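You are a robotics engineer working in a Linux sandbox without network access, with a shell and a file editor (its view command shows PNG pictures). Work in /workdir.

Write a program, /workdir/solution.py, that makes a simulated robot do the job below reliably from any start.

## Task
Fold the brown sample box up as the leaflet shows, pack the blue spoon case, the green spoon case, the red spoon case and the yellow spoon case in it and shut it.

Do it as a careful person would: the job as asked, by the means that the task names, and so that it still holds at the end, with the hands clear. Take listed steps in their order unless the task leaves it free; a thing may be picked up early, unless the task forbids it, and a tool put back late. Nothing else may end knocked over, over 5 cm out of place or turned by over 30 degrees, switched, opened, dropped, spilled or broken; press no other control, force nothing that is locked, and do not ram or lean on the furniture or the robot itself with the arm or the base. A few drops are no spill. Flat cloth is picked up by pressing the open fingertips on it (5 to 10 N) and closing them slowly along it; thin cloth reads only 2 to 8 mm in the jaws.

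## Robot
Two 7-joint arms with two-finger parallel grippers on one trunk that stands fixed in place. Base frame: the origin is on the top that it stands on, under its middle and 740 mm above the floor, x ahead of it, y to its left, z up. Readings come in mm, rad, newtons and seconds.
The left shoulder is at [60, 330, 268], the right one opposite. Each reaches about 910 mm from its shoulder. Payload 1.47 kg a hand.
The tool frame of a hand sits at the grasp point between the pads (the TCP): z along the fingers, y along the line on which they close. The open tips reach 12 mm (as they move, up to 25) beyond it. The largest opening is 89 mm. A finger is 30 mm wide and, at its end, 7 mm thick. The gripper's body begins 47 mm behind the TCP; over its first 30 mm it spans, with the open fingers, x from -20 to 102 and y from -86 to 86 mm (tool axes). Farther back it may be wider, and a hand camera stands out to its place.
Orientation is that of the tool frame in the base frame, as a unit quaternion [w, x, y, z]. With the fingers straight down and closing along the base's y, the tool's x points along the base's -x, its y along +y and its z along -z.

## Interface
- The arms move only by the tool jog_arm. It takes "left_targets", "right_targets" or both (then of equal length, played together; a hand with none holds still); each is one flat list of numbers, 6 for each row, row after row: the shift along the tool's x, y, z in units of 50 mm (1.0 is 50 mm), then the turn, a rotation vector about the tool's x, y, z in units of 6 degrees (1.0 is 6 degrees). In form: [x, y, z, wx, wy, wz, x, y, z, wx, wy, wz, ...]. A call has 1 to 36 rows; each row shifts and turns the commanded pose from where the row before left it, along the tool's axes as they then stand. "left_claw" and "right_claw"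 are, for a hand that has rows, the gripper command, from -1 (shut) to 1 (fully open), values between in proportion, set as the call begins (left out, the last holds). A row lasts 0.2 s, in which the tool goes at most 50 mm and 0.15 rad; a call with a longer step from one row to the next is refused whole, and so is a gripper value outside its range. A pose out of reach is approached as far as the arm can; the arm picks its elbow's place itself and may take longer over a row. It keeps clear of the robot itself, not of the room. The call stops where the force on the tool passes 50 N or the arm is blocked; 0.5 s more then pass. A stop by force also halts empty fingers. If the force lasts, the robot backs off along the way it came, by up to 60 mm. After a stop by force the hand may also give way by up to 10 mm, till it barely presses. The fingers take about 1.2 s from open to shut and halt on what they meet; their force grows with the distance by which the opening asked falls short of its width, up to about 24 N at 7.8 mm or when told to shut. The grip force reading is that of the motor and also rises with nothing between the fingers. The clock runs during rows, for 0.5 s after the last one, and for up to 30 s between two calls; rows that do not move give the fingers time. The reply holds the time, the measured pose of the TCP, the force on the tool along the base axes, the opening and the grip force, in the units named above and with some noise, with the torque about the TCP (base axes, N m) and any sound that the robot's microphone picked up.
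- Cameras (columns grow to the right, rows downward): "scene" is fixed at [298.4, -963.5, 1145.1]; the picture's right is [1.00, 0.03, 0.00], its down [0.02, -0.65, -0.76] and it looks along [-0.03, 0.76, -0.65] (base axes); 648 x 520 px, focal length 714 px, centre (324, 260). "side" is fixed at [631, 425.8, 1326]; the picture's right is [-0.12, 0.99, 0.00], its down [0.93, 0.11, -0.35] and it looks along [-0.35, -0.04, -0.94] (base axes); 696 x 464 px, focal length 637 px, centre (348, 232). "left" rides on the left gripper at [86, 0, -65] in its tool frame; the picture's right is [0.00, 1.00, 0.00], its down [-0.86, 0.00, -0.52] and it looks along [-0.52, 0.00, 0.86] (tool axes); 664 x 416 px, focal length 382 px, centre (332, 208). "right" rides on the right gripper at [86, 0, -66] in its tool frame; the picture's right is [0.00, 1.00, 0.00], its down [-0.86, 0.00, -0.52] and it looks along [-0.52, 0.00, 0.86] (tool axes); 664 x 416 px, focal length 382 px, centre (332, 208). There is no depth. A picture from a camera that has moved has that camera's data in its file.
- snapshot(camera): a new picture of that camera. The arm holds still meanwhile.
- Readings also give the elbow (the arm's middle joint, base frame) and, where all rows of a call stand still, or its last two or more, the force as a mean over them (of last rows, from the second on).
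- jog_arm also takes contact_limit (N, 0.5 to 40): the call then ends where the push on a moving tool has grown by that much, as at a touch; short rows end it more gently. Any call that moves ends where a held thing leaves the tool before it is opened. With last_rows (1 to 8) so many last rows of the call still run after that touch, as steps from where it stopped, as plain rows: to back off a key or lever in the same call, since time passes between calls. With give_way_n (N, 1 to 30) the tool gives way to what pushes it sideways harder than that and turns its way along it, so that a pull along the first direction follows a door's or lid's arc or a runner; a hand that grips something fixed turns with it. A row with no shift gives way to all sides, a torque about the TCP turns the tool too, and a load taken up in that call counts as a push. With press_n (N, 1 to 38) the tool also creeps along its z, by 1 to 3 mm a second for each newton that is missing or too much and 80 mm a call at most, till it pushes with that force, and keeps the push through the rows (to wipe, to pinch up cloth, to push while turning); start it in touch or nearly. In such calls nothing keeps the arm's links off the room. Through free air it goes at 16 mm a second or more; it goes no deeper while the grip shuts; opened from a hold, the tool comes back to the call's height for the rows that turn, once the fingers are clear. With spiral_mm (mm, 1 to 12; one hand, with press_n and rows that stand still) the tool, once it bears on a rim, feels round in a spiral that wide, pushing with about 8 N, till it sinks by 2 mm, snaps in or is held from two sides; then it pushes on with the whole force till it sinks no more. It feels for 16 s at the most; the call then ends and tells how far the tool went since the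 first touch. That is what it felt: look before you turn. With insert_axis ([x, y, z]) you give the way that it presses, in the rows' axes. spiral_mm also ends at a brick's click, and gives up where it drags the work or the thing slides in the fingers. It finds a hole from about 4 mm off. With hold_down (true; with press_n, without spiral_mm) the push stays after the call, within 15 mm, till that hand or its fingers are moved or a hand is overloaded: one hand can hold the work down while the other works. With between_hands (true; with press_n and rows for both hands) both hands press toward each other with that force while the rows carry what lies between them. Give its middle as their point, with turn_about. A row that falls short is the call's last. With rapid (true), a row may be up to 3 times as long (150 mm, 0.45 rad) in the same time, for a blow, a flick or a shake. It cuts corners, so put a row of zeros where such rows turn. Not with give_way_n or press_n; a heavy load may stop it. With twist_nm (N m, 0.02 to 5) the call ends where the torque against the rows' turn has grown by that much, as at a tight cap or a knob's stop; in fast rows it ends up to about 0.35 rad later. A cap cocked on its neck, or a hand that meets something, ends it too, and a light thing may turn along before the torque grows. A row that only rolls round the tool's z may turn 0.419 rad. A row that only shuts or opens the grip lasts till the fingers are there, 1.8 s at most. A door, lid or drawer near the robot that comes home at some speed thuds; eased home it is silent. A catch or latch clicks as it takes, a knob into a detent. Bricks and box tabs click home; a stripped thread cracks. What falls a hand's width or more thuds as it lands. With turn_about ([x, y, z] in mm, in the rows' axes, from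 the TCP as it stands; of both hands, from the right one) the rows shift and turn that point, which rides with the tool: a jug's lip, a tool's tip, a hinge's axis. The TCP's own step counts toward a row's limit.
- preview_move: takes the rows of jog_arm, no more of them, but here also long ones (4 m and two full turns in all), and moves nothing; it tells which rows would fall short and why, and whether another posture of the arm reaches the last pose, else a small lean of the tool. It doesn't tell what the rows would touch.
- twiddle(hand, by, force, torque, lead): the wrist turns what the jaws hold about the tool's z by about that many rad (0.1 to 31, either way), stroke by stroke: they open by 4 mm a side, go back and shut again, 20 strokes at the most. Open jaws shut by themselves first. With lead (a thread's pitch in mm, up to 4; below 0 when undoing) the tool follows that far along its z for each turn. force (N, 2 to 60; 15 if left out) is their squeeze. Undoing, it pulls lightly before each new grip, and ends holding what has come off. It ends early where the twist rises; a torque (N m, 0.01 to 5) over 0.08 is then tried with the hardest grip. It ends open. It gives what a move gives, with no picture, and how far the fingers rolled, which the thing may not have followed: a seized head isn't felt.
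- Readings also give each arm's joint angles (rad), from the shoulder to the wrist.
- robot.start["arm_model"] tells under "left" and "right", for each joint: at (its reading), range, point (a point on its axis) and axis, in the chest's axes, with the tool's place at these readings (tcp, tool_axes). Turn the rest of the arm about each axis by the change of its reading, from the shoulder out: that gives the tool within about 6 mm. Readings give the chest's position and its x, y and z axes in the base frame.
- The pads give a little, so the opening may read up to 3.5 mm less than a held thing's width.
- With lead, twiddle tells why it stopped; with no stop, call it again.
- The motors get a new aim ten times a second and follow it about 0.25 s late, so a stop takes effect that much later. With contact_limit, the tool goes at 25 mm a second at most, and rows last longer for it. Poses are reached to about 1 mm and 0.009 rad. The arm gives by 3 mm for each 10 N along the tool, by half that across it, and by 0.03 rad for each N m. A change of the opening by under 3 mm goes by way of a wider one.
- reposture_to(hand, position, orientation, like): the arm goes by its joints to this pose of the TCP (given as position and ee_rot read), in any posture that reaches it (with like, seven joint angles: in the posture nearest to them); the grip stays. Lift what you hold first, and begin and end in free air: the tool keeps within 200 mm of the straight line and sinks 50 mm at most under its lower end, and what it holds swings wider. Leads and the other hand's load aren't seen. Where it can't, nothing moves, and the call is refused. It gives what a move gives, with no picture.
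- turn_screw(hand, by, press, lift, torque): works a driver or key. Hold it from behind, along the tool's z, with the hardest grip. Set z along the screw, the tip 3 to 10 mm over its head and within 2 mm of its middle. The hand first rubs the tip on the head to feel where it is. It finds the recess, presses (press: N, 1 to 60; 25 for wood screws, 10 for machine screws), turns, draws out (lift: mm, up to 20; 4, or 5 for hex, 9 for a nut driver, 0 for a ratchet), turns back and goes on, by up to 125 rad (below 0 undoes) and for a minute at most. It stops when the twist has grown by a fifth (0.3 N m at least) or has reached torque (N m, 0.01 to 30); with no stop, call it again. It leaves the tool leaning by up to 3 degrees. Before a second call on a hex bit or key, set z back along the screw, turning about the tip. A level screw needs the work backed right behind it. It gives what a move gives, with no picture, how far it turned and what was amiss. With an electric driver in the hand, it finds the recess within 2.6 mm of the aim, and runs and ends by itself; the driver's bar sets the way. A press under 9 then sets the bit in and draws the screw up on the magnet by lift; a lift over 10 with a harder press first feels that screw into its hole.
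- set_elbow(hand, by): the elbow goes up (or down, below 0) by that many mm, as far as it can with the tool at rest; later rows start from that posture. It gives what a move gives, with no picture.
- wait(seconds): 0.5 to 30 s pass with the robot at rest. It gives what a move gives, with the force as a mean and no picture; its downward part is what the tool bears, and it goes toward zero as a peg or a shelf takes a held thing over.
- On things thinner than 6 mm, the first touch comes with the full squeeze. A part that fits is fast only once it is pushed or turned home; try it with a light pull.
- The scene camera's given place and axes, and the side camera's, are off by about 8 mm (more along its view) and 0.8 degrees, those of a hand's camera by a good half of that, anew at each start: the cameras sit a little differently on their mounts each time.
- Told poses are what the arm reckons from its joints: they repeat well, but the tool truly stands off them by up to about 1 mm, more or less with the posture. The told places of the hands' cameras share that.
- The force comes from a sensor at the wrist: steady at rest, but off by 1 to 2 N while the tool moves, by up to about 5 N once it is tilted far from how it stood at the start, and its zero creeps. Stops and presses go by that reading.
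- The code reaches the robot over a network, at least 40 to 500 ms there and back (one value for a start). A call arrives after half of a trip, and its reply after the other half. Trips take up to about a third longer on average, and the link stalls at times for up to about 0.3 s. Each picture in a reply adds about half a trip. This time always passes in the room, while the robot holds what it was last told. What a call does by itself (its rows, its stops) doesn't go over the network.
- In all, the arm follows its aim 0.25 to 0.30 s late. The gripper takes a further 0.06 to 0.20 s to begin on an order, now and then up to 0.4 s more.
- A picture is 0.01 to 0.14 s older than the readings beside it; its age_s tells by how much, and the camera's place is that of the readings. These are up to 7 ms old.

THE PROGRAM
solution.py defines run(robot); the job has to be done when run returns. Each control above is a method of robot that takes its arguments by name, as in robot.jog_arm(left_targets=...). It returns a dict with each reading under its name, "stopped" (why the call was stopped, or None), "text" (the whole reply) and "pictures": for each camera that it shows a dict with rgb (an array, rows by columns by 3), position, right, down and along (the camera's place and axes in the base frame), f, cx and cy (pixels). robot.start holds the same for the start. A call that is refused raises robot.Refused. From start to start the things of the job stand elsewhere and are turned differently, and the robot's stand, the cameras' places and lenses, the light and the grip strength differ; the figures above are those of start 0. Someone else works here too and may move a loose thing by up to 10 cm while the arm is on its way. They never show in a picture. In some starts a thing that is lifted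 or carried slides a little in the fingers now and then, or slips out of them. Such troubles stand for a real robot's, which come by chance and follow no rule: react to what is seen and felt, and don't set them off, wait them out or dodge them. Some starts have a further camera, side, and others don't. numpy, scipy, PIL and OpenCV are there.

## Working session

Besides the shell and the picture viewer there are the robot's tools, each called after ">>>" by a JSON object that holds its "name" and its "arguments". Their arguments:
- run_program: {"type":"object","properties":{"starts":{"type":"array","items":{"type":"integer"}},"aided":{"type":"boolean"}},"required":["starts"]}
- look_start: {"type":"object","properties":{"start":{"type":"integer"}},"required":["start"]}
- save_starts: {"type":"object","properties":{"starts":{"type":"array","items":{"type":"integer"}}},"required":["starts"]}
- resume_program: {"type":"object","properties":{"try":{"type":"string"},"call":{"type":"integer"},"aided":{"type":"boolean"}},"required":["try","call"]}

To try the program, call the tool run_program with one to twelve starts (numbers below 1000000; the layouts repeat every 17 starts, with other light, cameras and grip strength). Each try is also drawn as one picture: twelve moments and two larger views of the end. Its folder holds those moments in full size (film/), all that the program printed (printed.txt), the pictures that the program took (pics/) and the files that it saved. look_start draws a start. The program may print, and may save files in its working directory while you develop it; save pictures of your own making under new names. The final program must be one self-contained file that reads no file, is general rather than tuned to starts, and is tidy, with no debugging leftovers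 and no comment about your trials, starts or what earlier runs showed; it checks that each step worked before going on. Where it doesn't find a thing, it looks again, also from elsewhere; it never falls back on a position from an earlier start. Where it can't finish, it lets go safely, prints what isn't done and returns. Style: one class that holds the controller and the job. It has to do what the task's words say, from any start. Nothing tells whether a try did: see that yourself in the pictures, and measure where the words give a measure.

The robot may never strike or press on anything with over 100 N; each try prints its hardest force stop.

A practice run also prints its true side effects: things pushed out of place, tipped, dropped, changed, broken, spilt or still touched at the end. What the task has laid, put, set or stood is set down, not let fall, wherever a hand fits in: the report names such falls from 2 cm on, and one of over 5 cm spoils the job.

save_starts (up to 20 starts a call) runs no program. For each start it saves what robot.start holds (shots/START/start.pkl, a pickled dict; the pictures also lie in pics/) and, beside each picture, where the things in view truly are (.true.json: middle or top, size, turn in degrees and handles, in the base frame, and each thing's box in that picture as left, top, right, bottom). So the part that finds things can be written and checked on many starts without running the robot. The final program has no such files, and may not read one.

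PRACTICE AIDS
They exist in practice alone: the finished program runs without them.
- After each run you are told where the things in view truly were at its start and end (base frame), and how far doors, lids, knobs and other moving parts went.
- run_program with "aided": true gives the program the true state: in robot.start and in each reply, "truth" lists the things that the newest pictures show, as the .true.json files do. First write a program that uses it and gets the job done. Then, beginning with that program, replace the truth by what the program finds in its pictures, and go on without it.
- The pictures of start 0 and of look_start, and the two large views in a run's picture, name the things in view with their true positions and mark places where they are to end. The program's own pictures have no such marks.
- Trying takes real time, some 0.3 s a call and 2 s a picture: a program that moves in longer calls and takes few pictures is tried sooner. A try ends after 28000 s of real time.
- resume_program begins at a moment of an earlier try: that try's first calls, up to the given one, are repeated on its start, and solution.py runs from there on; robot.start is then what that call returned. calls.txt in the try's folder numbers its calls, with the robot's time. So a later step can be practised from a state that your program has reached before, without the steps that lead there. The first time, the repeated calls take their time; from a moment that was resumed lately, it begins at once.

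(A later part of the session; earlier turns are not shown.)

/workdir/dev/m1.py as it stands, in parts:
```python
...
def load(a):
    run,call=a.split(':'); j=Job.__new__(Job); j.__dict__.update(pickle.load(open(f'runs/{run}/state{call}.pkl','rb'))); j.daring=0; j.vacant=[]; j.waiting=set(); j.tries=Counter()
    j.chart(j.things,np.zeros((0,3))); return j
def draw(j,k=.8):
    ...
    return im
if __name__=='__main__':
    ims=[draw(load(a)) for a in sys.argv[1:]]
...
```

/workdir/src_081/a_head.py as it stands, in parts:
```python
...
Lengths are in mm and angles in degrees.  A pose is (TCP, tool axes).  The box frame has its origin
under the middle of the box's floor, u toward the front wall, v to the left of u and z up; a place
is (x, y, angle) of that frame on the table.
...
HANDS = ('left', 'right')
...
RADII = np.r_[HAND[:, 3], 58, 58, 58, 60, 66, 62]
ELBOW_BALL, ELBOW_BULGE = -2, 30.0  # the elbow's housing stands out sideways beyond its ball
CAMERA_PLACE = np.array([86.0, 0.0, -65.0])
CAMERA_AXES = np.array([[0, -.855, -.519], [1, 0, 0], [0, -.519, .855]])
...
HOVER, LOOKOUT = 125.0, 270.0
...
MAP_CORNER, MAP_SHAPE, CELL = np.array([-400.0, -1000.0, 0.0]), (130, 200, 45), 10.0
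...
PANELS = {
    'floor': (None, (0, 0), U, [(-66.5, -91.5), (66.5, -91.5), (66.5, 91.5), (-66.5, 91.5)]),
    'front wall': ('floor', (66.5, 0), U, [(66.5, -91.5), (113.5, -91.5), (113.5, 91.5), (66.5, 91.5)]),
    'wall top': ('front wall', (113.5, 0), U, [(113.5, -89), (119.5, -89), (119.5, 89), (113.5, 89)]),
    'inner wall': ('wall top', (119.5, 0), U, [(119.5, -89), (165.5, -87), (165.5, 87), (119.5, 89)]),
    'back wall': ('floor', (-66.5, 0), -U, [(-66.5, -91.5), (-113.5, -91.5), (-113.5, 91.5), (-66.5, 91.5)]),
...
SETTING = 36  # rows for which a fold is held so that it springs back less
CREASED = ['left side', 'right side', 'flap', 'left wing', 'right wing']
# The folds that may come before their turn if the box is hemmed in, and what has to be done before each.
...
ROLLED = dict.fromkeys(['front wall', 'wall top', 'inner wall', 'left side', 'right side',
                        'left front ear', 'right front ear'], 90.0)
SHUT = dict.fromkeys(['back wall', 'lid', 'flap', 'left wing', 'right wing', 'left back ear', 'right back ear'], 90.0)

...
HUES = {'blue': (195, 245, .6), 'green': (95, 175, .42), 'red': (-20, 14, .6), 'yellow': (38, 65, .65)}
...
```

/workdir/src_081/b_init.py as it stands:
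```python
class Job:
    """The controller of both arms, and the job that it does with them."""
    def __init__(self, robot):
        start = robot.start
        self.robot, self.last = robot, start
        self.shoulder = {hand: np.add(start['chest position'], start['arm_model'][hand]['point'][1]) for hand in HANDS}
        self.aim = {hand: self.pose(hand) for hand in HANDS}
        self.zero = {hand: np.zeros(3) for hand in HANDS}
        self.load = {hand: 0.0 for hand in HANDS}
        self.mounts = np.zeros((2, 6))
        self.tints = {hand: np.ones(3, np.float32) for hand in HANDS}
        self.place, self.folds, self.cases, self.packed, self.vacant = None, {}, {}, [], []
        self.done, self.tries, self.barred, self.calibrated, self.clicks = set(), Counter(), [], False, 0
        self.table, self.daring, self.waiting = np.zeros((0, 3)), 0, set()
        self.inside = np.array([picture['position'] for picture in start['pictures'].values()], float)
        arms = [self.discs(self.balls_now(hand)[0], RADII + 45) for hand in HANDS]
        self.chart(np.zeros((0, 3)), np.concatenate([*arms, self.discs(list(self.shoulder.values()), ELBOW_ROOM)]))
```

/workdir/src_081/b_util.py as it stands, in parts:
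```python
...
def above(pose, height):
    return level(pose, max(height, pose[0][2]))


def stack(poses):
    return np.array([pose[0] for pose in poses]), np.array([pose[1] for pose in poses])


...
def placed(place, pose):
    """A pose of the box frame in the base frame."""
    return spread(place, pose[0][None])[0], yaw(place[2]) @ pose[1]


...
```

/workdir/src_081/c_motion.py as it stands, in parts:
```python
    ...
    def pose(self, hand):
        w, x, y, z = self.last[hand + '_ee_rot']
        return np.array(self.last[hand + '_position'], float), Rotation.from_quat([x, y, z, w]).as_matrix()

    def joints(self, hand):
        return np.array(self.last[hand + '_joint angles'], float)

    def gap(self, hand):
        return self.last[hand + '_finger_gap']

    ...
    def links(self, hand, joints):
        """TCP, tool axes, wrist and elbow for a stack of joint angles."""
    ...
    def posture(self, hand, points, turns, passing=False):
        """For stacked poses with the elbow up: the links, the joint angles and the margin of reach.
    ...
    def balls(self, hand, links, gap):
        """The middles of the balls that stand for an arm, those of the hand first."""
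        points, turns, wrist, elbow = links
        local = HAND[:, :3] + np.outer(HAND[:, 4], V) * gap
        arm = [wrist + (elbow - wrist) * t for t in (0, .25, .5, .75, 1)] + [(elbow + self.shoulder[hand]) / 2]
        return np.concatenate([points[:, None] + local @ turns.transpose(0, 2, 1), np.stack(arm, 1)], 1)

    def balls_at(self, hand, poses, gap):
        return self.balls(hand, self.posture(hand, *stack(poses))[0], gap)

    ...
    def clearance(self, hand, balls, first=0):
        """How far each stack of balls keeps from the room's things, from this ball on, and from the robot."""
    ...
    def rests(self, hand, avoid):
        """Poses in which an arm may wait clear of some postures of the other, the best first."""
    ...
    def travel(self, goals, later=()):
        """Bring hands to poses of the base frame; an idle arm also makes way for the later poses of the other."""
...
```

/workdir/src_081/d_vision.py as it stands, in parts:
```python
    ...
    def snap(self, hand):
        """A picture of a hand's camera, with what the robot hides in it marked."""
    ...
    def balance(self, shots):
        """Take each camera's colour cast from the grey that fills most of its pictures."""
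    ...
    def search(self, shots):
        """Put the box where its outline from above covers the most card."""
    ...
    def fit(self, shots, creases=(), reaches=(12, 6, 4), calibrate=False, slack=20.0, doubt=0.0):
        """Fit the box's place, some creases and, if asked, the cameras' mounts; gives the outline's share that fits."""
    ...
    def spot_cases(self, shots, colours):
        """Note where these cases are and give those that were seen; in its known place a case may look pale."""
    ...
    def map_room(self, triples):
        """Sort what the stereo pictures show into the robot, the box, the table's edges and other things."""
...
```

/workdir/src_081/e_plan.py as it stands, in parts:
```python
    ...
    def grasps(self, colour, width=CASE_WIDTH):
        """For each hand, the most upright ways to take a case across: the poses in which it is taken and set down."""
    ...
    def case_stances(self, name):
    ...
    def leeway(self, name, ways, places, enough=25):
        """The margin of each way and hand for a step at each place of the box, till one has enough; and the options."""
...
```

View /workdir/runs/081_start208/film.png

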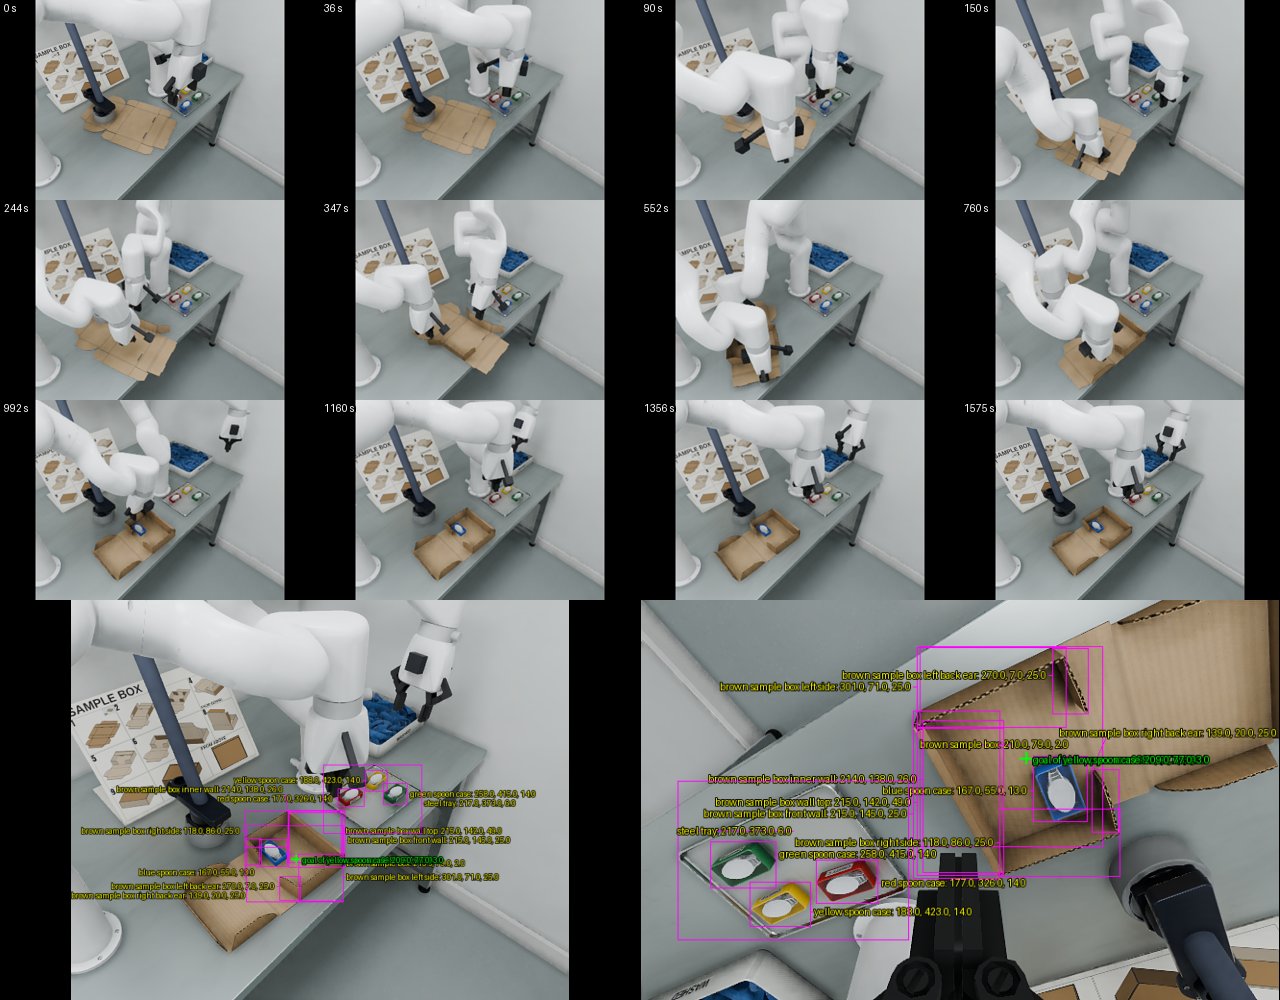

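```bash
cd /workdir && awk '$2>900' runs/081_start208/calls.txt | awk '{printf "%s:%s:%s ", $1,int($2),substr($4,1,3)}' | head -c 3500; echo; python - <<'EOF'
import json,glob,os
fs=sorted(glob.glob('runs/081_start208/pics/*.json'),key=lambda f:int(os.path.basename(f).split('_')[0]))
print(open(fs[-1]).read())
for f in fs[-75:]:
    d=json.load(open(f)); 
    print(os.path.basename(f),[round(x) for x in d['position']],[round(x,2) for x in d['along']])
EOF
```

```text
476:901:jog 477:903:jog 478:905:jog 479:907:jog 480:908:jog 481:909:jog 482:910:jog 483:911:sna 484:913:jog 485:918:jog 486:922:rep 487:925:jog 488:925:sna 489:927:jog 490:929:jog 491:932:jog 492:933:jog 493:935:jog 494:936:jog 495:937:jog 496:942:jog 497:943:jog 498:945:jog 499:946:jog 500:948:jog 501:949:jog 502:951:jog 503:951:sna 504:951:sna 505:956:rep 506:957:sna 507:960:jog 508:963:rep 509:965:rep 510:967:jog 511:968:sna 512:970:jog 513:972:jog 514:974:jog 515:976:jog 516:978:rep 517:981:rep 518:981:sna 519:983:jog 520:987:jog 521:989:jog 522:990:jog 523:992:jog 524:992:sna 525:995:jog 526:997:rep 527:999:jog 528:1000:sna 529:1002:jog 530:1004:jog 531:1006:jog 532:1008:jog 533:1010:jog 534:1011:jog 535:1012:jog 536:1017:jog 537:1018:jog 538:1020:jog 539:1021:jog 540:1023:jog 541:1024:jog 542:1026:jog 543:1026:sna 544:1026:sna 545:1032:rep 546:1032:sna 547:1036:jog 548:1037:rep 549:1040:jog 550:1040:sna 551:1042:jog 552:1044:jog 553:1047:jog 554:1048:jog 555:1051:jog 556:1052:jog 557:1053:jog 558:1058:jog 559:1059:jog 560:1061:jog 561:1062:jog 562:1063:jog 563:1065:jog 564:1066:jog 565:1066:sna 566:1066:sna 567:1068:jog 568:1068:sna 569:1072:jog 570:1076:rep 571:1079:jog 572:1079:sna 573:1081:jog 574:1083:jog 575:1086:jog 576:1087:jog 577:1091:jog 578:1092:jog 579:1093:jog 580:1098:jog 581:1099:jog 582:1101:jog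 583:1102:jog 584:1104:jog 585:1105:jog 586:1106:jog 587:1106:sna 588:1107:sna 589:1108:jog 590:1109:sna 591:1110:jog 592:1111:jog 593:1112:sna 594:1112:sna 595:1113:jog 596:1114:jog 597:1114:sna 598:1115:sna 599:1116:jog 600:1117:jog 601:1117:sna 602:1118:sna 603:1121:jog 604:1125:rep 605:1128:jog 606:1128:sna 607:1130:jog 608:1132:jog 609:1134:jog 610:1136:jog 611:1139:jog 612:1139:jog 613:1141:jog 614:1145:jog 615:1147:jog 616:1149:jog 617:1150:jog 618:1152:jog 619:1153:jog 620:1154:jog 621:1154:sna 622:1155:sna 623:1156:jog 624:1157:sna 625:1160:jog 626:1162:rep 627:1164:jog 628:1164:sna 629:1167:jog 630:1169:jog 631:1171:jog 632:1172:jog 633:1175:jog 634:1176:jog 635:1177:jog 636:1182:jog 637:1183:jog 638:1185:jog 639:1186:jog 640:1188:jog 641:1189:jog 642:1190:jog 643:1191:sna 644:1191:sna 645:1192:jog 646:1193:sna 647:1196:jog 648:1197:rep 649:1200:jog 650:1200:sna 651:1202:jog 652:1204:jog 653:1206:jog 654:1208:jog 655:1211:jog 656:1212:jog 657:1213:jog 658:1218:jog 659:1219:jog 660:1221:jog 661:1222:jog 662:1224:jog 663:1225:jog 664:1226:jog 665:1226:sna 666:1227:sna 667:1228:jog 668:1229:sna 669:1232:jog 670:1236:rep 671:1239:jog 672:1239:sna 673:1241:jog 674:1243:jog 675:1245:jog 676:1247:jog 677:1250:jog 678:1251:jog 679:1252:jog 680:1257:jog 681:1258:jog 682:1260:jog 683:1261:jog 684:1263:jog 685:1264:jog 686:1265:jog 687:1266:sna 688:1266:sna 689:1268:jog 690:1268:sna 691:1271:jog 692:1275:rep 693:1275:sna 694:1277:jog 695:1278:jog 696:1282:jog 697:1284:jog 698:1286:jog 699:1288:jog 700:1289:jog 701:1290:jog 702:1292:jog 703:1292:sna 704:1294:jog 705:1298:rep 706:1298:sna 707:1300:jog 708:1301:jog 709:1305:jog 710:1307:jog 711:1308:jog 712:1310:jog 713:1311:jog 714:1312:jog 715:1314:jog 716:1314:sna 717:1316:jog 718:1318:rep 719:1321:jog 720:1321:sna 721:1323:jog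 722:1325:jog 723:1327:jog 724:1329:jog 725:1332:jog 726:1333:jog 727:1334:jog 728:1338:jog 729:1340:jog 730:1342:jog 731:1343:jog 732:1344:jog 733:1346:jog 734:1347:jog 735:1347:sna 736:1347:sna 737:1349:jog 738:1350:sna 739:1352:jog 740:1353:jog 741:1353:sna 742:1353:sna 743:1355:jog 744:1356:jog 745:1356:sna 746:1356:sna 747:1358:jog 748:1359:jog 749
{"position": [258.0, 545.4, 166.2], "right": [1.0, 0.002, 0.0005], "down": [0.0011, -0.6936, 0.7204], "along": [0.0018, -0.7204, -0.6936], "f": 381.6, "cx": 332.0, "cy": 208.0, "age_s": 0.128}
554_left.json [257, 626, 336] [0.26, -0.45, -0.85]
559_right.json [253, 360, 211] [-0.0, -0.28, -0.96]
566_right.json [129, 56, 211] [0.28, -0.03, -0.96]
573_right.json [128, 55, 212] [0.28, -0.02, -0.96]
577_left.json [271, 549, 166] [-0.07, -0.71, -0.7]
592_left.json [270, 528, 311] [-0.07, -0.71, -0.7]
593_right.json [128, 55, 356] [0.28, -0.02, -0.96]
595_right.json [375, 57, 336] [-0.45, 0.26, -0.86]
599_left.json [265, 549, 167] [-0.04, -0.72, -0.7]
615_left.json [270, 535, 312] [-0.08, -0.71, -0.7]
616_right.json [375, 57, 336] [-0.45, 0.26, -0.86]
618_right.json [375, 57, 336] [-0.45, 0.26, -0.86]
622_left.json [255, 383, 212] [0.01, 0.27, -0.96]
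638_left.json [251, 360, 356] [0.03, 0.28, -0.96]
639_right.json [375, 57, 336] [-0.45, 0.26, -0.86]
641_right.json [375, 57, 336] [-0.45, 0.26, -0.86]
644_left.json [251, 360, 356] [0.03, 0.28, -0.96]
645_right.json [375, 57, 336] [-0.45, 0.26, -0.86]
648_left.json [251, 360, 356] [0.03, 0.28, -0.96]
649_right.json [375, 57, 336] [-0.45, 0.26, -0.86]
652_left.json [251, 360, 356] [0.03, 0.28, -0.96]
653_right.json [375, 57, 336] [-0.45, 0.26, -0.86]
657_left.json [184, 584, 143] [0.0, -0.86, -0.51]
672_left.json [185, 544, 288] [0.0, -0.86, -0.51]
673_right.json [375, 57, 336] [-0.45, 0.26, -0.86]
675_right.json [374, 107, 336] [-0.45, 0.26, -0.85]
680_left.json [184, 583, 143] [0.0, -0.86, -0.51]
695_left.json [186, 543, 288] [0.0, -0.86, -0.51]
696_right.json [374, 107, 336] [-0.45, 0.26, -0.85]
698_right.json [374, 107, 336] [-0.45, 0.26, -0.85]
702_left.json [185, 583, 142] [0.0, -0.86, -0.51]
718_left.json [186, 543, 287] [0.0, -0.86, -0.51]
719_right.json [374, 107, 336] [-0.45, 0.26, -0.85]
721_right.json [374, 107, 336] [-0.45, 0.26, -0.85]
725_left.json [254, 381, 211] [0.02, 0.28, -0.96]
740_left.json [251, 360, 356] [0.03, 0.28, -0.96]
741_right.json [374, 107, 336] [-0.45, 0.26, -0.85]
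743_right.json [375, 57, 335] [-0.45, 0.26, -0.85]
746_right.json [289, 134, 191] [-0.51, 0.04, -0.86]
757_right.json [240, 109, 336] [-0.51, 0.04, -0.86]
760_right.json [241, 111, 191] [-0.52, 0.04, -0.86]
770_right.json [241, 86, 336] [-0.52, 0.04, -0.86]
774_left.json [254, 380, 211] [0.02, 0.28, -0.96]
789_left.json [250, 358, 356] [0.03, 0.28, -0.96]
790_right.json [241, 86, 336] [-0.52, 0.04, -0.86]
792_right.json [375, 57, 336] [-0.45, 0.26, -0.86]
795_left.json [250, 358, 357] [0.03, 0.28, -0.96]
796_right.json [375, 58, 336] [-0.45, 0.26, -0.86]
800_left.json [250, 358, 357] [0.03, 0.28, -0.96]
801_right.json [375, 58, 336] [-0.45, 0.26, -0.86]
804_left.json [250, 358, 357] [0.03, 0.28, -0.96]
805_right.json [375, 58, 336] [-0.45, 0.26, -0.86]
808_left.json [250, 358, 357] [0.03, 0.28, -0.96]
809_right.json [375, 58, 336] [-0.45, 0.26, -0.86]
813_left.json [187, 582, 143] [-0.0, -0.86, -0.51]
828_left.json [188, 542, 287] [-0.0, -0.86, -0.51]
829_right.json [375, 58, 336] [-0.45, 0.26, -0.86]
831_right.json [374, 108, 336] [-0.45, 0.26, -0.86]
834_right.json [243, 87, 191] [-0.51, 0.04, -0.86]
844_right.json [268, 138, 336] [-0.51, 0.04, -0.86]
849_left.json [188, 584, 142] [0.0, -0.86, -0.51]
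864_left.json [189, 543, 288] [-0.0, -0.86, -0.51]
865_right.json [268, 138, 336] [-0.51, 0.04, -0.86]
867_right.json [375, 107, 336] [-0.45, 0.26, -0.86]
870_left.json [189, 543, 288] [-0.0, -0.86, -0.51]
871_right.json [375, 107, 336] [-0.45, 0.26, -0.86]
875_left.json [262, 548, 166] [-0.04, -0.72, -0.69]
890_left.json [265, 531, 311] [-0.04, -0.72, -0.69]
891_right.json [375, 107, 336] [-0.45, 0.26, -0.86]
893_right.json [375, 57, 336] [-0.45, 0.26, -0.86]
898_left.json [266, 545, 166] [-0.04, -0.72, -0.69]
913_left.json [265, 531, 311] [-0.04, -0.72, -0.69]
914_right.json [375, 57, 336] [-0.45, 0.26, -0.86]
916_right.json [375, 57, 336] [-0.45, 0.26, -0.86]
920_left.json [258, 545, 166] [0.0, -0.72, -0.69]
```

```bash
cd /workdir && cat > dev/r1.py <<'EOF'
from m1 import *
import json
def put(j,hand,pose,gap):
    j.aim[hand]=pose; x,y,z,w=Rotation.from_matrix(pose[1]).as_quat()
    j.last=dict(getattr(j,'last',{})); j.last[hand+'_position']=list(pose[0]); j.last[hand+'_ee_rot']=[w,x,y,z]
    j.last[hand+'_joint angles']=list(j.posture(hand,*stack([pose]))[1][0]); j.last[hand+'_finger_gap']=gap
def campose(f):
    d=json.load(open(f)); C=np.array([d['right'],d['down'],d['along']]).T
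    T=C@CAMERA_AXES.T; u,_,v=np.linalg.svd(T); T=u@v
    return np.array(d['position'])-T@CAMERA_PLACE,T
def setup():
    j=load('080_start72:212')
    j.done=set(n for n in PANELS if 'ear' in n)|set(CREASED)|{'front wall'}
    j.folds.update(ROLLED); j.folds.update({'left wing':90,'right wing':90,'flap':72,'left back ear':90,'right back ear':90})
    j.place=np.array([210,79,85.]); j.packed=[np.array([-28,40,0.])]
    j.follow=lambda hand,way: (put(j,hand,way[-1],j.gap(hand)),log.append(hand+str([w[0].round().astype(int).tolist() for w in way])))
    return j
log=[]
if __name__=='__main__':
  j=setup()
  R=campose('runs/081_start208/pics/616_right.json'); print(R)
  for name in HUES:
    ways=j.case_stances(name)
    M,O=j.leeway(name,ways,j.place[None],99)
    print(name,j.cases[name].round(),[(g.hand,g.slant) for g in j.grasps(name)])
    for m,(way,hand) in zip(M[:,0],O):
        if m<=0: continue
        put(j,'right',R,0); put(j,'left',campose('runs/081_start208/pics/554_left.json'),0)
        put(j,hand,above(way.grasp.pose,HOVER),36); j.load[hand]=12; log.clear()
        t=placed(j.place,way.work[0]); t0=time.time()
        try: j.travel({hand:above(t,HOVER)},[t]); ok='ok'
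        except NoWay: ok='NOWAY'
        print('  ',hand,way.slot,'m%.0f'%m,ok,'%.1fs'%(time.time()-t0),j.posture(hand,*stack([above(way.grasp.pose,HOVER),above(t,HOVER)]))[1].round(2).tolist(),log)
  cv2.imwrite('v/m.png',draw(j)[...,::-1])
EOF
cd /workdir && time python dev/r1.py
```

```text
(array([300.9,  99.9, 270.8]), array([[ 0.9, -0.5,  0. ],
       [-0.5, -0.9,  0. ],
       [ 0. , -0. , -1. ]]))
blue [251. 322.  90.] [('right', np.int64(15)), ('right', np.int64(15)), ('left', np.int64(28)), ('left', np.int64(28))]
   right [-28. -40.   0.] m33 ok 0.1s [[1.27, 0.63, 0.0, 1.54, 0.12, 0.72, 2.76], [1.21, -0.05, -0.0, 2.44, -0.39, 0.71, -1.55]] ['right[[251, 318, 125], [243, 48, 125], [243, 48, 125]]']
   right [23. 40.  0.] m40 ok 0.0s [[1.27, 0.63, 0.0, 1.54, 0.12, 0.72, 2.76], [1.2, 0.13, 0.0, 2.2, 0.32, 0.91, 1.08]] ['right[[251, 318, 125], [176, 105, 125], [176, 105, 125]]']
   right [-28. -40.   0.] m40 ok 0.0s [[1.27, 0.63, 0.0, 1.54, 0.12, 0.72, -0.38], [1.21, -0.05, -0.0, 2.44, -0.39, 0.71, 1.59]] ['right[[251, 318, 125], [243, 48, 125], [243, 48, 125]]']
   right [23. 40.  0.] m40 ok 0.1s [[1.27, 0.63, 0.0, 1.54, 0.12, 0.72, -0.38], [1.2, 0.13, 0.0, 2.2, 0.32, 0.91, -2.06]] ['right[[251, 318, 125], [173, 54, 125], [176, 105, 125], [176, 105, 125]]']
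   left [-28. -40.   0.] m23 ok 0.4s [[-0.49, -0.77, 0.0, 3.0, 0.46, 1.2, 0.85], [1.18, -0.41, 0.0, 2.84, -0.79, 0.63, -1.41]] ['right[[301, 100, 271], [343, -47, 250], [343, -47, 250]]', 'left[[251, 330, 125], [240, 48, 125], [240, 48, 125]]']
   left [23. 40.  0.] m40 ok 0.1s [[-0.49, -0.77, 0.0, 3.0, 0.46, 1.2, 0.85], [0.82, -0.28, 0.0, 2.65, 0.34, 1.18, 0.53]] ['right[[301, 100, 271], [406, -130, 250], [406, -130, 250]]', 'left[[251, 330, 125], [180, 105, 125], [180, 105, 125]]']
   left [-28. -40.   0.] m40 ok 0.3s [[-0.49, -0.77, 0.0, 3.0, 0.46, 1.2, -2.29], [1.18, -0.41, 0.0, 2.84, -0.79, 0.63, 1.73]] ['right[[301, 100, 271], [406, -130, 250], [406, -130, 250]]', 'left[[251, 330, 125], [240, 48, 125], [240, 48, 125]]']
   left [23. 40.  0.] m16 ok 0.1s [[-0.49, -0.77, 0.0, 3.0, 0.46, 1.2, -2.29], [0.82, -0.28, 0.0, 2.65, 0.34, 1.18, -2.61]] ['right[[301, 100, 271], [406, -130, 250], [406, -130, 250]]', 'left[[251, 330, 125], [180, 105, 125], [180, 105, 125]]']
green [256. 421.  84.] [('left', np.int64(15)), ('left', np.int64(15)), ('right', np.int64(44)), ('right', np.int64(44))]
   left [-28. -40.   0.] m33 ok 0.3s [[-0.63, -0.63, 0.0, 2.89, 0.22, 1.07, 0.71], [1.09, -0.38, 0.0, 2.78, -0.38, 0.63, -1.85]] ['right[[301, 100, 271], [406, -130, 250], [406, -130, 250]]', 'left[[257, 425, 125], [291, 286, 125], [243, 48, 125], [243, 48, 125]]']
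   left [23. 40.  0.] m40 ok 0.1s [[-0.63, -0.63, 0.0, 2.89, 0.22, 1.07, 0.71], [0.94, -0.47, 0.0, 2.78, 0.23, 1.02, 0.71]] ['right[[301, 100, 271], [406, -130, 250], [406, -130, 250]]', 'left[[257, 425, 125], [176, 105, 125], [176, 105, 125]]']
   left [-28. -40.   0.] m40 ok 0.3s [[-0.63, -0.63, 0.0, 2.89, 0.22, 1.07, -2.43], [1.09, -0.38, 0.0, 2.78, -0.38, 0.63, 1.3]] ['right[[301, 100, 271], [406, -130, 250], [406, -130, 250]]', 'left[[257, 425, 125], [243, 48, 125], [243, 48, 125]]']
   left [23. 40.  0.] m35 ok 0.1s [[-0.63, -0.63, 0.0, 2.89, 0.22, 1.07, -2.43], [0.94, -0.47, 0.0, 2.78, 0.23, 1.02, -2.43]] ['right[[301, 100, 271], [406, -130, 250], [406, -130, 250]]', 'left[[257, 425, 125], [176, 105, 125], [176, 105, 125]]']
   right [-28. -40.   0.] m23 NOWAY 0.8s [[1.27, 0.88, 0.0, 1.21, 0.39, 0.64, 2.71], [1.32, -0.04, -0.0, 2.46, -0.72, 0.77, -1.2]] []
   right [23. 40.  0.] m40 ok 0.0s [[1.27, 0.88, 0.0, 1.21, 0.39, 0.64, 2.71], [1.1, 0.21, 0.0, 2.12, 0.52, 1.07, 0.88]] ['right[[259, 413, 125], [180, 105, 125], [180, 105, 125]]']
   right [-28. -40.   0.] m40 ok 0.0s [[1.27, 0.88, 0.0, 1.21, 0.39, 0.64, -0.43], [1.32, -0.04, -0.0, 2.46, -0.72, 0.77, 1.95]] ['right[[259, 413, 125], [240, 48, 125], [240, 48, 125]]']
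   right [23. 40.  0.] m40 ok 0.0s [[1.27, 0.88, 0.0, 1.21, 0.39, 0.64, -0.43], [1.1, 0.21, 0.0, 2.12, 0.52, 1.07, -2.26]] ['right[[259, 413, 125], [175, 53, 125], [180, 105, 125], [180, 105, 125]]']
red [176. 327.  84.] []
yellow [183. 426.  87.] [('left', np.int64(28))]
   left [-28. -40.   0.] m23 ok 0.4s [[-1.02, -0.61, 0.0, 2.89, 0.23, 1.31, 0.39], [1.18, -0.41, 0.0, 2.84, -0.79, 0.63, -1.41]] ['right[[301, 100, 271], [343, -47, 250], [343, -47, 250]]', 'left[[183, 433, 125], [240, 48, 125], [240, 48, 125]]']
   left [23. 40.  0.] m40 ok 0.1s [[-1.02, -0.61, 0.0, 2.89, 0.23, 1.31, 0.39], [0.82, -0.28, 0.0, 2.65, 0.34, 1.18, 0.53]] ['right[[301, 100, 271], [406, -130, 250], [406, -130, 250]]', 'left[[183, 433, 125], [180, 105, 125], [180, 105, 125]]']
real	0m4.140s
user	0m5.881s
sys	0m0.112s
```

```bash
cd /workdir && grep -n "def " src/d_vision.py && sed -n '/def snap/,/def balance/p' src/d_vision.py | head -120; sed -n '/def map_room/,$p' src/d_vision.py; ls runs/081_start208/pics | grep png | head -60 | tr '\n' ' '; head -80 runs/081_start208/calls.txt | awk '{printf "%s:%s ", $1,substr($4,1,3)}'
```

```text
4:    def snap(self, hand):
28:    def camera(self, shot, mounts=None):
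33:    def rays(self, shot, pixels, mounts=None):
37:    def pixels(self, shot, points):
42:    def sample(self, shot, image, points):
48:    def cast(eye, rays, height=0.0):
52:    def balanced(self, shot):
55:    def warmth(self, shot):
65:    def balance(self, shots):
77:    def shadow(self, eye, place, shape):
83:    def raster(polygons, corner, size, cell):
90:    def plan_view(self, shot, corner, size, cell):
96:    def search(self, shots):
111:    def scan(self, shots, states, strides=()):
117:        def score(place, state):
133:    def contour(self, shot, reach):
164:    def fit(self, shots, creases=(), reaches=(12, 6, 4), calibrate=False, slack=20.0, doubt=0.0):
171:        def unpack(x):
175:        def misses(x):
195:    def sight_case(self, shot, colour, strength=1.0):
197:        def slopes(image):
200:        def match(image, template):
229:    def spot_cases(self, shots, colours):
244:    def depth(self, first, second):
269:    def robot_parts(self):
275:    def chart(self, points, inside):
277:        def distances(solids):
293:    def discs(middles, radii):
297:    def table_edges(self, points):
319:    def map_room(self, triples):
349:    def support(self, points):
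355:    def lookouts(self, hand, targets):
373:    def views(self, targets, hands=HANDS, again=.1):
393:    def stereo(self, hand):
    def snap(self, hand):
        """A picture of a hand's camera, with what the robot hides in it marked."""
        picture = self.robot.snapshot(camera=hand)['pictures'][hand]
        shot = SimpleNamespace(
            hand=hand, rgb=np.asarray(picture['rgb']), eye=np.array(picture['position'], float), f=picture['f'],
            axes=np.column_stack([picture['right'], picture['down'], picture['along']]),
            centre=np.array([picture['cx'], picture['cy']]) - .5, warmth=None,
            balls={name: self.balls_now(name)[0] for name in HANDS})
        red, green, blue = cv2.split(cv2.blur(np.float32(shot.rgb), (3, 3)))
        dark = (np.maximum(red, blue) < 62) & (red - blue < .3 * (red + 10))
        dark = cv2.morphologyEx(np.uint8(dark), cv2.MORPH_OPEN, np.ones((7, 7)))
        rays = unit(self.rays(shot, grid(*map(range, dark.shape[::-1]))[::2, ::2])).astype(np.float32)
        column = [(shoulder * (1, 1, 0) + UP * z, FOOT_RADIUS + 4)
                  for shoulder in self.shoulder.values() for z in range(0, 300, 35)]
        pole = [(U * x + UP * z, r) for x, z, r in ((0, 0, 52), (0, 40, 56), (45, 85, 50), (-35, 85, 50))]
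        held = [(self.pose(hand)[0] + 20 * self.pose(hand)[1][:, 2], 42)] * bool(self.load[hand])
        hidden = np.zeros(rays.shape[:2], bool)
        for middle, radius in [*zip(shot.balls[OTHER[hand]], RADII + 8), *column, *pole, *held]:
            off = middle - shot.eye
            hidden |= rays @ off.astype(np.float32) > np.sqrt(max(dot(off, off) - radius ** 2, 0))
        hidden = cv2.resize(hidden.T.astype(np.uint8), dark.shape[::-1], interpolation=cv2.INTER_NEAREST)
        shot.hidden = (cv2.dilate(dark, np.ones((7, 7))) | hidden) > 0
        return shot

    def camera(self, shot, mounts=None):
        """Where a picture was taken from and the camera's axes, with the error of its mount taken out."""
        mount = (self.mounts if mounts is None else mounts)[HANDS.index(shot.hand)]
        return shot.eye + shot.axes @ mount[:3], shot.axes @ Rotation.from_rotvec(mount[3:], degrees=True).as_matrix()

    def rays(self, shot, pixels, mounts=None):
        flat = (pixels - shot.centre) / shot.f
        return np.concatenate([flat, np.ones_like(flat[..., :1])], -1) @ self.camera(shot, mounts)[1].T

    def pixels(self, shot, points):
        eye, turn = self.camera(shot)
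        local = (points - eye) @ turn
        return shot.centre + shot.f * local[..., :2] / np.maximum(local[..., 2:], 1e-3)

    def sample(self, shot, image, points):
        """An image's values where rows of points are seen; NaN outside it."""
        pixels = np.clip(self.pixels(shot, points), -9, 9999).astype(np.float32)
        return cv2.remap(image, pixels, None, cv2.INTER_LINEAR, borderValue=np.nan)

    @staticmethod
    def cast(eye, rays, height=0.0):
        """Where rays from an eye meet a level plane."""
        return eye + rays * (eye[2] - height) / np.maximum(-rays[..., 2:], .08 * norm(rays)[..., None])

    def balanced(self, shot):
    def map_room(self, triples):
        """Sort what the stereo pictures show into the robot, the box, the table's edges and other things."""
        clouds = []
        for middle, *others in triples:
            points = np.concatenate([self.depth(middle, other) for other in others])
            off = np.min([(norm(points[:, None] - balls) - RADII).min(1) for balls in middle.balls.values()], axis=0)
            clouds.append(points[off > 25])
        points = np.concatenate(clouds)
        points = points[self.off_robot(points) > 12]
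        corner, size = self.place[:2] - 500, (500, 500)
        outline = [spread(self.place, corners)[:, :2] for corners in panels(self.folds).values()]
        on_box = cv2.dilate(self.raster(outline, corner, size, 2.0), np.ones((9, 9)))
        points = points[on_box[tuple(np.clip((points[:, :2] - corner) / 2, 0, 499).astype(int).T)] == 0]
        cells, index, counts = np.unique(np.round(points / 6), axis=0, return_inverse=True, return_counts=True)
        points = np.stack([np.bincount(index.ravel(), column) for column in points.T], -1) / counts[:, None]
        crowd = np.array([counts[near].sum() for near in cKDTree(points).query_ball_point(points, 18)])
        extent = cKDTree(points).query_ball_point(points, 40, return_length=True)
        tall = (points[:, 2] > 9) & (crowd > 60) & (extent > 25)
        alone = cKDTree(np.r_[points[tall, :2], [[0, 0]]]).query(points[:, :2])[0] > 14
        self.table, ends = self.table_edges(points[alone & (points[:, 2] < 9)])
        things = points[tall | ~alone & (crowd > 60) & (abs(points[:, 2] - 8) < 12)]
        things = things[(self.support(things) > 12) | (things[:, 2] > 20)]
        things[:, 2] = np.maximum(things[:, 2], 0)
        tree = cKDTree(things[:, :2])
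        _, groups = connected_components(tree.sparse_distance_matrix(tree, 15))
        things = things[np.isin(groups, groups[self.off_robot(things) > np.where(things[:, 2] > 30, 75, 130)])]
        unseen = things[things[:, 2] > 100, None] + UP * np.arange(20, 360, 20)[:, None]
        work = np.r_[spread(self.place, edges(self.folds)), np.reshape(list(self.cases.values()), (-1, 3))]
        self.chart(np.r_[things, unseen.reshape(-1, 3)], np.r_[things, ends, self.discs(work, 150)])

    def support(self, points):
        """How far points lie inside the table's edges."""
        return (points[..., :2] @ self.table[:, :2].T + self.table[:, 2]).min(-1, initial=999)

    # ------------------------------------------------------------------ looking round

    def lookouts(self, hand, targets):
        """Free poses to look down from, and which of the targets each shows."""
        spots = grid(np.arange(0, 520, 50), np.arange(-700, 701, 50), [LOOKOUT]).reshape(-1, 3)
        turns = np.array([axes(-UP, heading(angle)) for angle in range(0, 360, 30)])
        points, turns = np.repeat(spots, len(turns), 0), np.tile(turns, (len(spots), 1, 1))
        free = np.min([self.room(hand, points + turns @ step, turns) for step in (0 * U, *STEREO_STEPS)], axis=0) > 10
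        points, turns = points[free], turns[free]
        eyes = points + turns @ CAMERA_PLACE
        sight = targets - eyes[:, None]
        local = sight @ (turns @ CAMERA_AXES)
        right, down = np.moveaxis(local[..., :2] / np.maximum(local[..., 2:], 1), -1, 0)
        shown = (abs(right) < .72) & (down > -.42) & (down < np.where(abs(right) < .25, .08, .4))
        for foot in (*self.shoulder.values(), 0 * U):
            flat, off = sight[..., :2], foot[:2] - eyes[:, None, :2]
            nearest = flat * np.clip(dot(off, flat) / np.maximum(dot(flat, flat), 1), 0, 1)[..., None]
            shown &= norm(nearest - off) > FOOT_RADIUS
        return list(zip(points, turns)), shown

    def views(self, targets, hands=HANDS, again=.1):
        """Go to one lookout after the other, each the best for what is least seen yet; yields the hand."""
        options = [(hand, pose, shown) for hand in hands for pose, shown in zip(*self.lookouts(hand, targets))]
        weights = np.ones((len(options), len(targets)))
        shown = np.array([option[2] for option in options]).reshape(weights.shape)
        sides = np.array([option[1][1][:, 0] for option in options])
        for _ in range(min(len(options), 16)):
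            far = np.array([norm(pose[0] - self.aim[hand][0]) for hand, pose, _ in options])
            best = int(np.argmax((weights * shown).sum(1) * (1 - far / 4000)))
            hand, pose, seen = options[best]
            gain = (weights[best] * seen).mean()
            alike = (1 + sides @ sides[best]) / 2
            weights[:, seen] *= (again + (1 - again) * again * (1 - alike))[:, None]
            try:
                self.travel({hand: pose})
            except Trouble:
                weights[best] = 0
                continue
            yield hand, gain

    def stereo(self, hand):
        """Three pictures of a hand's camera: from where it is and from a step along each of its picture's axes."""
        start, shots = self.aim[hand], [self.snap(hand)]
        for step in STEREO_STEPS:
            self.jog({hand: [moved(start, start[1] @ step)]}, rest=1)
            shots.append(self.snap(hand))
        return shots
000_left.png 000_right.png 000_scene.png 000_side.png 004_right.png 006_right.png 008_right.png 011_right.png 013_right.png 015_right.png 019_right.png 021_right.png 024_right.png 028_right.png 030_right.png 032_right.png 035_right.png 037_right.png 039_right.png 042_left.png 044_left.png 046_left.png 049_right.png 051_right.png 053_right.png 056_right.png 058_right.png 060_right.png 065_left.png 068_left.png 070_left.png 072_left.png 075_left.png 077_left.png 081_right.png 083_right.png 085_right.png 088_right.png 090_right.png 092_right.png 095_right.png 116_right.png 121_left.png 122_right.png 130_left.png 146_left.png 153_left.png 154_right.png 157_left.png 168_left.png 172_left.png 173_right.png 180_right.png 194_right.png 201_left.png 202_right.png 205_left.png 206_right.png 212_right.png 219_left.png 1:jog 2:rep 3:sna 4:jog 5:sna 6:jog 7:sna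 8:rep 9:sna 10:jog 11:sna 12:jog 13:sna 14:rep 15:rep 16:sna 17:jog 18:sna 19:jog 20:sna 21:rep 22:rep 23:sna 24:jog 25:sna 26:jog 27:sna 28:rep 29:sna 30:jog 31:sna 32:jog 33:sna 34:rep 35:sna 36:jog 37:sna 38:jog 39:sna 40:rep 41:sna 42:jog 43:sna 44:jog 45:sna 46:rep 47:sna 48:jog 49:sna 50:jog 51:sna 52:rep 53:rep 54:rep 55:sna 56:jog 57:sna 58:jog 59:sna 60:rep 61:sna 62:jog 63:sna 64:jog 65:sna 66:rep 67:jog 68:sna 69:jog 70:sna 71:jog 72:sna 73:rep 74:sna 75:jog 76:sna 77:jog 78:sna 79:rep 80:sna 
```

```bash
cd /workdir && cat > dev/r2.py <<'EOF'
from r1 import *
import glob,os
from PIL import Image
def rebuild(run,nsurvey):
    fs=sorted((f for f in glob.glob(f'runs/{run}/pics/*.json') if not os.path.basename(f).startswith('000')),key=lambda f:int(os.path.basename(f).split('_')[0]))
    old=load('080_start72:212')
    def pic(f):
        d=json.load(open(f)); d['rgb']=np.array(Image.open(f[:-4]+'png').convert('RGB')); return d
    j=Job.__new__(Job); j.aim={}; 
    for h in HANDS: j.shoulder=old.shoulder; put(j,h,campose(f'runs/{run}/pics/000_{h}.json'),88)
    start=dict(j.last); start['chest position']=[0,0,0]; start['arm_model']={h:{'point':[0,old.shoulder[h]]} for h in HANDS}
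    start['pictures']={os.path.basename(f)[4:-5]:pic(f) for f in glob.glob(f'runs/{run}/pics/000*.json')}
    class Robot:
        class Refused(Exception): pass
        def snapshot(self,camera):
            f=fs.pop(0); assert camera in f,(camera,f); put(j,camera,campose(f),0); return {'pictures':{camera:pic(f)}}
    r=Robot(); r.start=start; j=Job(r)
    def triple():
        h='left' if 'left' in fs[0] else 'right'; return [j.snap(h) for _ in range(3)]
    triples=[triple() for _ in range(nsurvey)]; shots=[t[0] for t in triples]
    j.balance(shots); print(j.search(shots)); j.fit(shots,reaches=(24,12,6)); j.spot_cases(shots,HUES); j.map_room(triples)
    more=[triple() for _ in range(4)]; own=[t[0] for t in more]
    print(j.fit([*shots,*own],list(j.folds),(12,12,6,4),calibrate=True)); j.map_room(triples+more); j.spot_cases(shots,HUES)
    j.robot=None; return j
if __name__=='__main__':
    j=rebuild(sys.argv[1],int(sys.argv[2])); print(j.place,j.cases,j.table)
    pickle.dump(j.__dict__,open(f'sv/re_{sys.argv[1]}.pkl','wb'))
EOF
time python dev/r2.py 081_start208 8; sed -n '/def robot_parts/,/def discs/p' src/d_vision.py
```

```text
0.8449971981510005
0.9793702497285559
[153.7  76.8  19.1] {'blue': array([252.6, 322.7,  90. ]), 'green': array([257.7, 420.3,  84. ]), 'red': array([179.5, 327.4,  81. ]), 'yellow': array([184.8, 425. ,  90. ])} [[ -1.  -0. 354.]
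 [ -1.  -0. 342.]
 [  0.   1. 594.]]
    def robot_parts(self):
        """Points that fill the pole between the arms, its foot and its bracket."""
        points = grid(np.arange(-80, 81, CELL), np.arange(-50, 51, CELL), np.arange(0, 450, CELL)).reshape(-1, 3)
        x, y, z = points.T
        return points[(np.hypot(x, y) < np.where(z < 70, 50, 25)) | ((abs(y) < 35) & (z > 60) & (z < 110))]

    def chart(self, points, inside):
        """Make the fields of distance from things and from where a wall might stand: in space, and on the table."""
        def distances(solids):
            cells = np.round((solids - MAP_CORNER) / CELL).astype(int)
            empty = np.ones(MAP_SHAPE, bool)
            empty[tuple(cells[np.all((cells >= 0) & (cells < MAP_SHAPE), axis=1)].T)] = False
            return ndimage.distance_transform_edt(empty, CELL)

        self.inside = np.concatenate([self.inside, inside])
        walls = ConvexHull(self.inside[:, :2]).equations
        ground = MAP_CORNER[:2] + CELL * grid(*map(range, MAP_SHAPE[:2]))
        within = -(ground @ walls[:, :2].T + walls[:, 2]).max(-1)
        self.field = np.minimum(distances(np.concatenate([points, self.robot_parts()])), within[..., None])
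        off = cKDTree(points[:, :2]).query(ground)[0]
        depth = ndimage.distance_transform_edt(ndimage.binary_fill_holes(off < 12), CELL)
        self.ground = np.min([off, np.where(depth > CELL, 22 - depth, off), np.maximum(within, 28 + within / 10)], 0)

    @staticmethod
    def discs(middles, radii):
real	0m23.276s
user	0m23.560s
sys	0m0.405s
```

```bash
cd /workdir && cat > dev/r3.py <<'EOF'
from r1 import *
def setup2():
    j=Job.__new__(Job); j.__dict__.update(pickle.load(open('sv/re_081_start208.pkl','rb')))
    j.done=set(n for n in PANELS if 'ear' in n)|set(CREASED)|{'front wall'}
    j.folds.update(ROLLED); j.folds.update({'left wing':90,'right wing':90,'flap':72,'left back ear':90,'right back ear':90})
    j.place=np.array([210,79,85.]); j.packed=[np.array([-28,40,0.])]
    j.follow=lambda hand,way: (put(j,hand,way[-1],j.gap(hand)),log.append(hand+str([w[0].round().astype(int).tolist() for w in way])))
    return j
if __name__=='__main__':
  j=setup2()
  R=campose('runs/081_start208/pics/616_right.json')
  for name in HUES:
    ways=j.case_stances(name)
    M,O=j.leeway(name,ways,j.place[None],99)
    print(name,j.cases[name].round(),[(g.hand,g.slant) for g in j.grasps(name)])
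    for m,(way,hand) in zip(M[:,0],O):
        if m<=0: continue
        put(j,'right',R,0); put(j,'left',campose('runs/081_start208/pics/554_left.json'),0)
        put(j,hand,above(way.grasp.pose,HOVER),36); j.load[hand]=12; log.clear()
        t=placed(j.place,way.work[0]); t0=time.time()
        try: j.travel({hand:above(t,HOVER)},[t]); ok='ok'
        except NoWay: ok='NOWAY'
        print('  ',hand,way.slot,'m%.0f'%m,ok,'%.1fs'%(time.time()-t0),j.posture(hand,*stack([above(way.grasp.pose,HOVER),above(t,HOVER)]))[1][:,[0,6]].round(2).tolist(),log)
  im=np.clip(j.field[:,:,20]*1.2,0,255).astype(np.uint8)[::-1,::-1]; cv2.imwrite('v/m.png',cv2.resize(im,None,fx=5,fy=5,interpolation=cv2.INTER_NEAREST))
EOF
time python dev/r3.py
```

```text
blue [253. 323.  90.] [('right', np.int64(15)), ('right', np.int64(15)), ('left', np.int64(28)), ('left', np.int64(28))]
   right [-28. -40.   0.] m33 ok 0.1s [[1.26, 2.76], [1.21, -1.55]] ['right[[253, 318, 125], [200, 45, 125], [243, 48, 125], [243, 48, 125]]']
   right [23. 40.  0.] m40 ok 0.1s [[1.26, 2.76], [1.2, 1.08]] ['right[[253, 318, 125], [176, 105, 125], [176, 105, 125]]']
   right [-28. -40.   0.] m40 ok 0.1s [[1.26, -0.39], [1.21, 1.59]] ['right[[253, 318, 125], [200, 45, 125], [243, 48, 125], [243, 48, 125]]']
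   right [23. 40.  0.] m40 ok 0.1s [[1.26, -0.39], [1.2, -2.06]] ['right[[253, 318, 125], [174, 54, 125], [176, 105, 125], [176, 105, 125]]']
   left [-28. -40.   0.] m23 NOWAY 1.0s [[-0.49, 0.85], [1.18, -1.41]] []
   left [23. 40.  0.] m40 NOWAY 1.6s [[-0.49, 0.85], [0.82, 0.53]] []
   left [-28. -40.   0.] m40 NOWAY 1.9s [[-0.49, -2.29], [1.18, 1.73]] []
   left [23. 40.  0.] m16 NOWAY 1.6s [[-0.49, -2.29], [0.82, -2.61]] []
green [258. 420.  84.] [('left', np.int64(15)), ('left', np.int64(15))]
   left [-28. -40.   0.] m33 NOWAY 2.0s [[-0.63, 0.72], [1.09, -1.85]] []
   left [23. 40.  0.] m40 NOWAY 1.7s [[-0.63, 0.72], [0.94, 0.71]] []
   left [-28. -40.   0.] m40 NOWAY 2.2s [[-0.63, -2.43], [1.09, 1.3]] []
   left [23. 40.  0.] m35 NOWAY 1.7s [[-0.63, -2.43], [0.94, -2.43]] []
red [180. 327.  81.] []
yellow [185. 425.  90.] [('left', np.int64(28))]
   left [-28. -40.   0.] m23 NOWAY 1.2s [[-1.03, 0.42], [1.18, -1.41]] []
   left [23. 40.  0.] m40 NOWAY 1.8s [[-1.03, 0.42], [0.82, 0.53]] []
real	0m17.924s
user	0m19.094s
sys	0m0.165s
```

```bash
cd /workdir && cat > dev/r4.py <<'EOF'
from r3 import *
j=setup2(); R=campose('runs/081_start208/pics/616_right.json')
name='green'; ways=j.case_stances(name); M,O=j.leeway(name,ways,j.place[None],99)
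way,hand=O[1]
put(j,'right',R,0); put(j,hand,above(way.grasp.pose,HOVER),36); j.load[hand]=12
t=placed(j.place,way.work[0]); g=above(t,HOVER)
ends=j.balls_at(hand,[g,t],36)
print('rests',j.rests('right',ends))
route=j.route
def rr(h,s,q,goal,o):
    w=route(h,s,q,goal,o); print(h,s[0].round(),goal[0].round(),bool(w)); return w
j.route=rr
try: j.travel({hand:g},[t])
except NoWay: print('no')
# clearance on the direct way of the left arm
q=j.posture(hand,*stack([j.aim[hand],g]))[1]
L=j.links(hand,np.linspace(*q,12)); B=j.balls(hand,L,36)
cells=np.moveaxis((B-MAP_CORNER)/CELL,-1,0); c=ndimage.map_coordinates(j.field,cells,order=1,mode='nearest')-RADII; c[:,ELBOW_BALL]-=ELBOW_BULGE
print(L[0].round(), j.clearance(hand,B).round(), c.min(1).round(), c.argmin(1)); print(B[np.arange(12),c.argmin(1)].round())
print(j.inside[ConvexHull(j.inside[:,:2]).vertices].round())
EOF
time python dev/r4.py
```

```text
rests [(array([ 406.3, -129.7,  250. ]), array([[ 0.5, -0.9, -0. ],
       [-0.9, -0.5, -0. ],
       [ 0. ,  0. , -1. ]]))]
right [301. 100. 271.] [ 406. -130.  250.] True
left [258. 425. 125.] [176. 105. 125.] False
left [258. 425. 125.] [294. 465. 170.] True
left [258. 425. 125.] [294. 465. 170.] True
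right [301. 100. 271.] [ 406. -130.  250.] True
left [294. 465. 170.] [176. 105. 125.] False
right [301. 100. 271.] [ 406. -130.  250.] True
left [258. 425. 125.] [176. 105. 125.] False
right [301. 100. 271.] [ 406. -130.  250.] True
right [ 406. -130.  250.] [ 406. -130.  250.] True
left [258. 425. 125.] [176. 105. 125.] False
left [258. 425. 125.] [294. 465. 170.] True
right [301. 100. 271.] [ 406. -130.  250.] True
left [294. 465. 170.] [176. 105. 125.] False
left [258. 425. 125.] [294. 465. 170.] True
right [301. 100. 271.] [ 406. -130.  250.] True
right [ 406. -130.  250.] [ 406. -130.  250.] True
left [294. 465. 170.] [176. 105. 125.] False
right [301. 100. 271.] [ 406. -130.  250.] True
left [258. 425. 125.] [294. 465. 170.] True
left [294. 465. 170.] [176. 105. 125.] False
right [301. 100. 271.] [ 406. -130.  250.] True
left [258. 425. 125.] [294. 465. 170.] True
right [ 406. -130.  250.] [ 406. -130.  250.] True
left [294. 465. 170.] [176. 105. 125.] False
no
[[258. 425. 125.]
 [272. 397. 125.]
 [282. 367. 125.]
 [288. 336. 126.]
 [290. 304. 126.]
 [287. 271. 126.]
 [280. 239. 126.]
 [267. 208. 126.]
 [251. 178. 126.]
 [230. 151. 125.]
 [205. 126. 125.]
 [176. 105. 125.]] [ 71.  60.  51.  24. -12. -24. -46. -38.  -2.  38.  68.  78.] [ 71.  60.  51.  24. -12. -24. -46. -38.  -2.  38.  68.  78.] [20 20 20  4  4  8 15 15 15 15 20 20]
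[[-45. 255. 536.]
 [-51. 272. 538.]
 [-55. 290. 540.]
 [326. 326. 164.]
 [326. 289. 164.]
 [317. 282. 234.]
 [332. 276. 364.]
 [324. 237. 364.]
 [311. 199. 364.]
 [293. 163. 364.]
 [ -3. 395. 552.]
 [  9. 400. 553.]]
[[ 1193. -1013.   559.]
 [  354.   780.     0.]
 [  200.   795.     2.]
 [  113.   786.    26.]
 [   93.   775.    40.]
 [   32.   742.   286.]
 [  -62.   687.   328.]
 [  -77.   675.   328.]
 [  -88.   660.   328.]
 [  -95.   643.   328.]
 [ -273.    92.     0.]
 [ -278.    54.     0.]
 [ -273.    15.     0.]
 [ -162.  -389.   268.]
 [ -139.  -445.   268.]
 [ -103.  -492.   268.]
 [  -55.  -529.   268.]
 [    0.  -552.   268.]]
real	0m2.271s
user	0m2.558s
sys	0m0.080s
```

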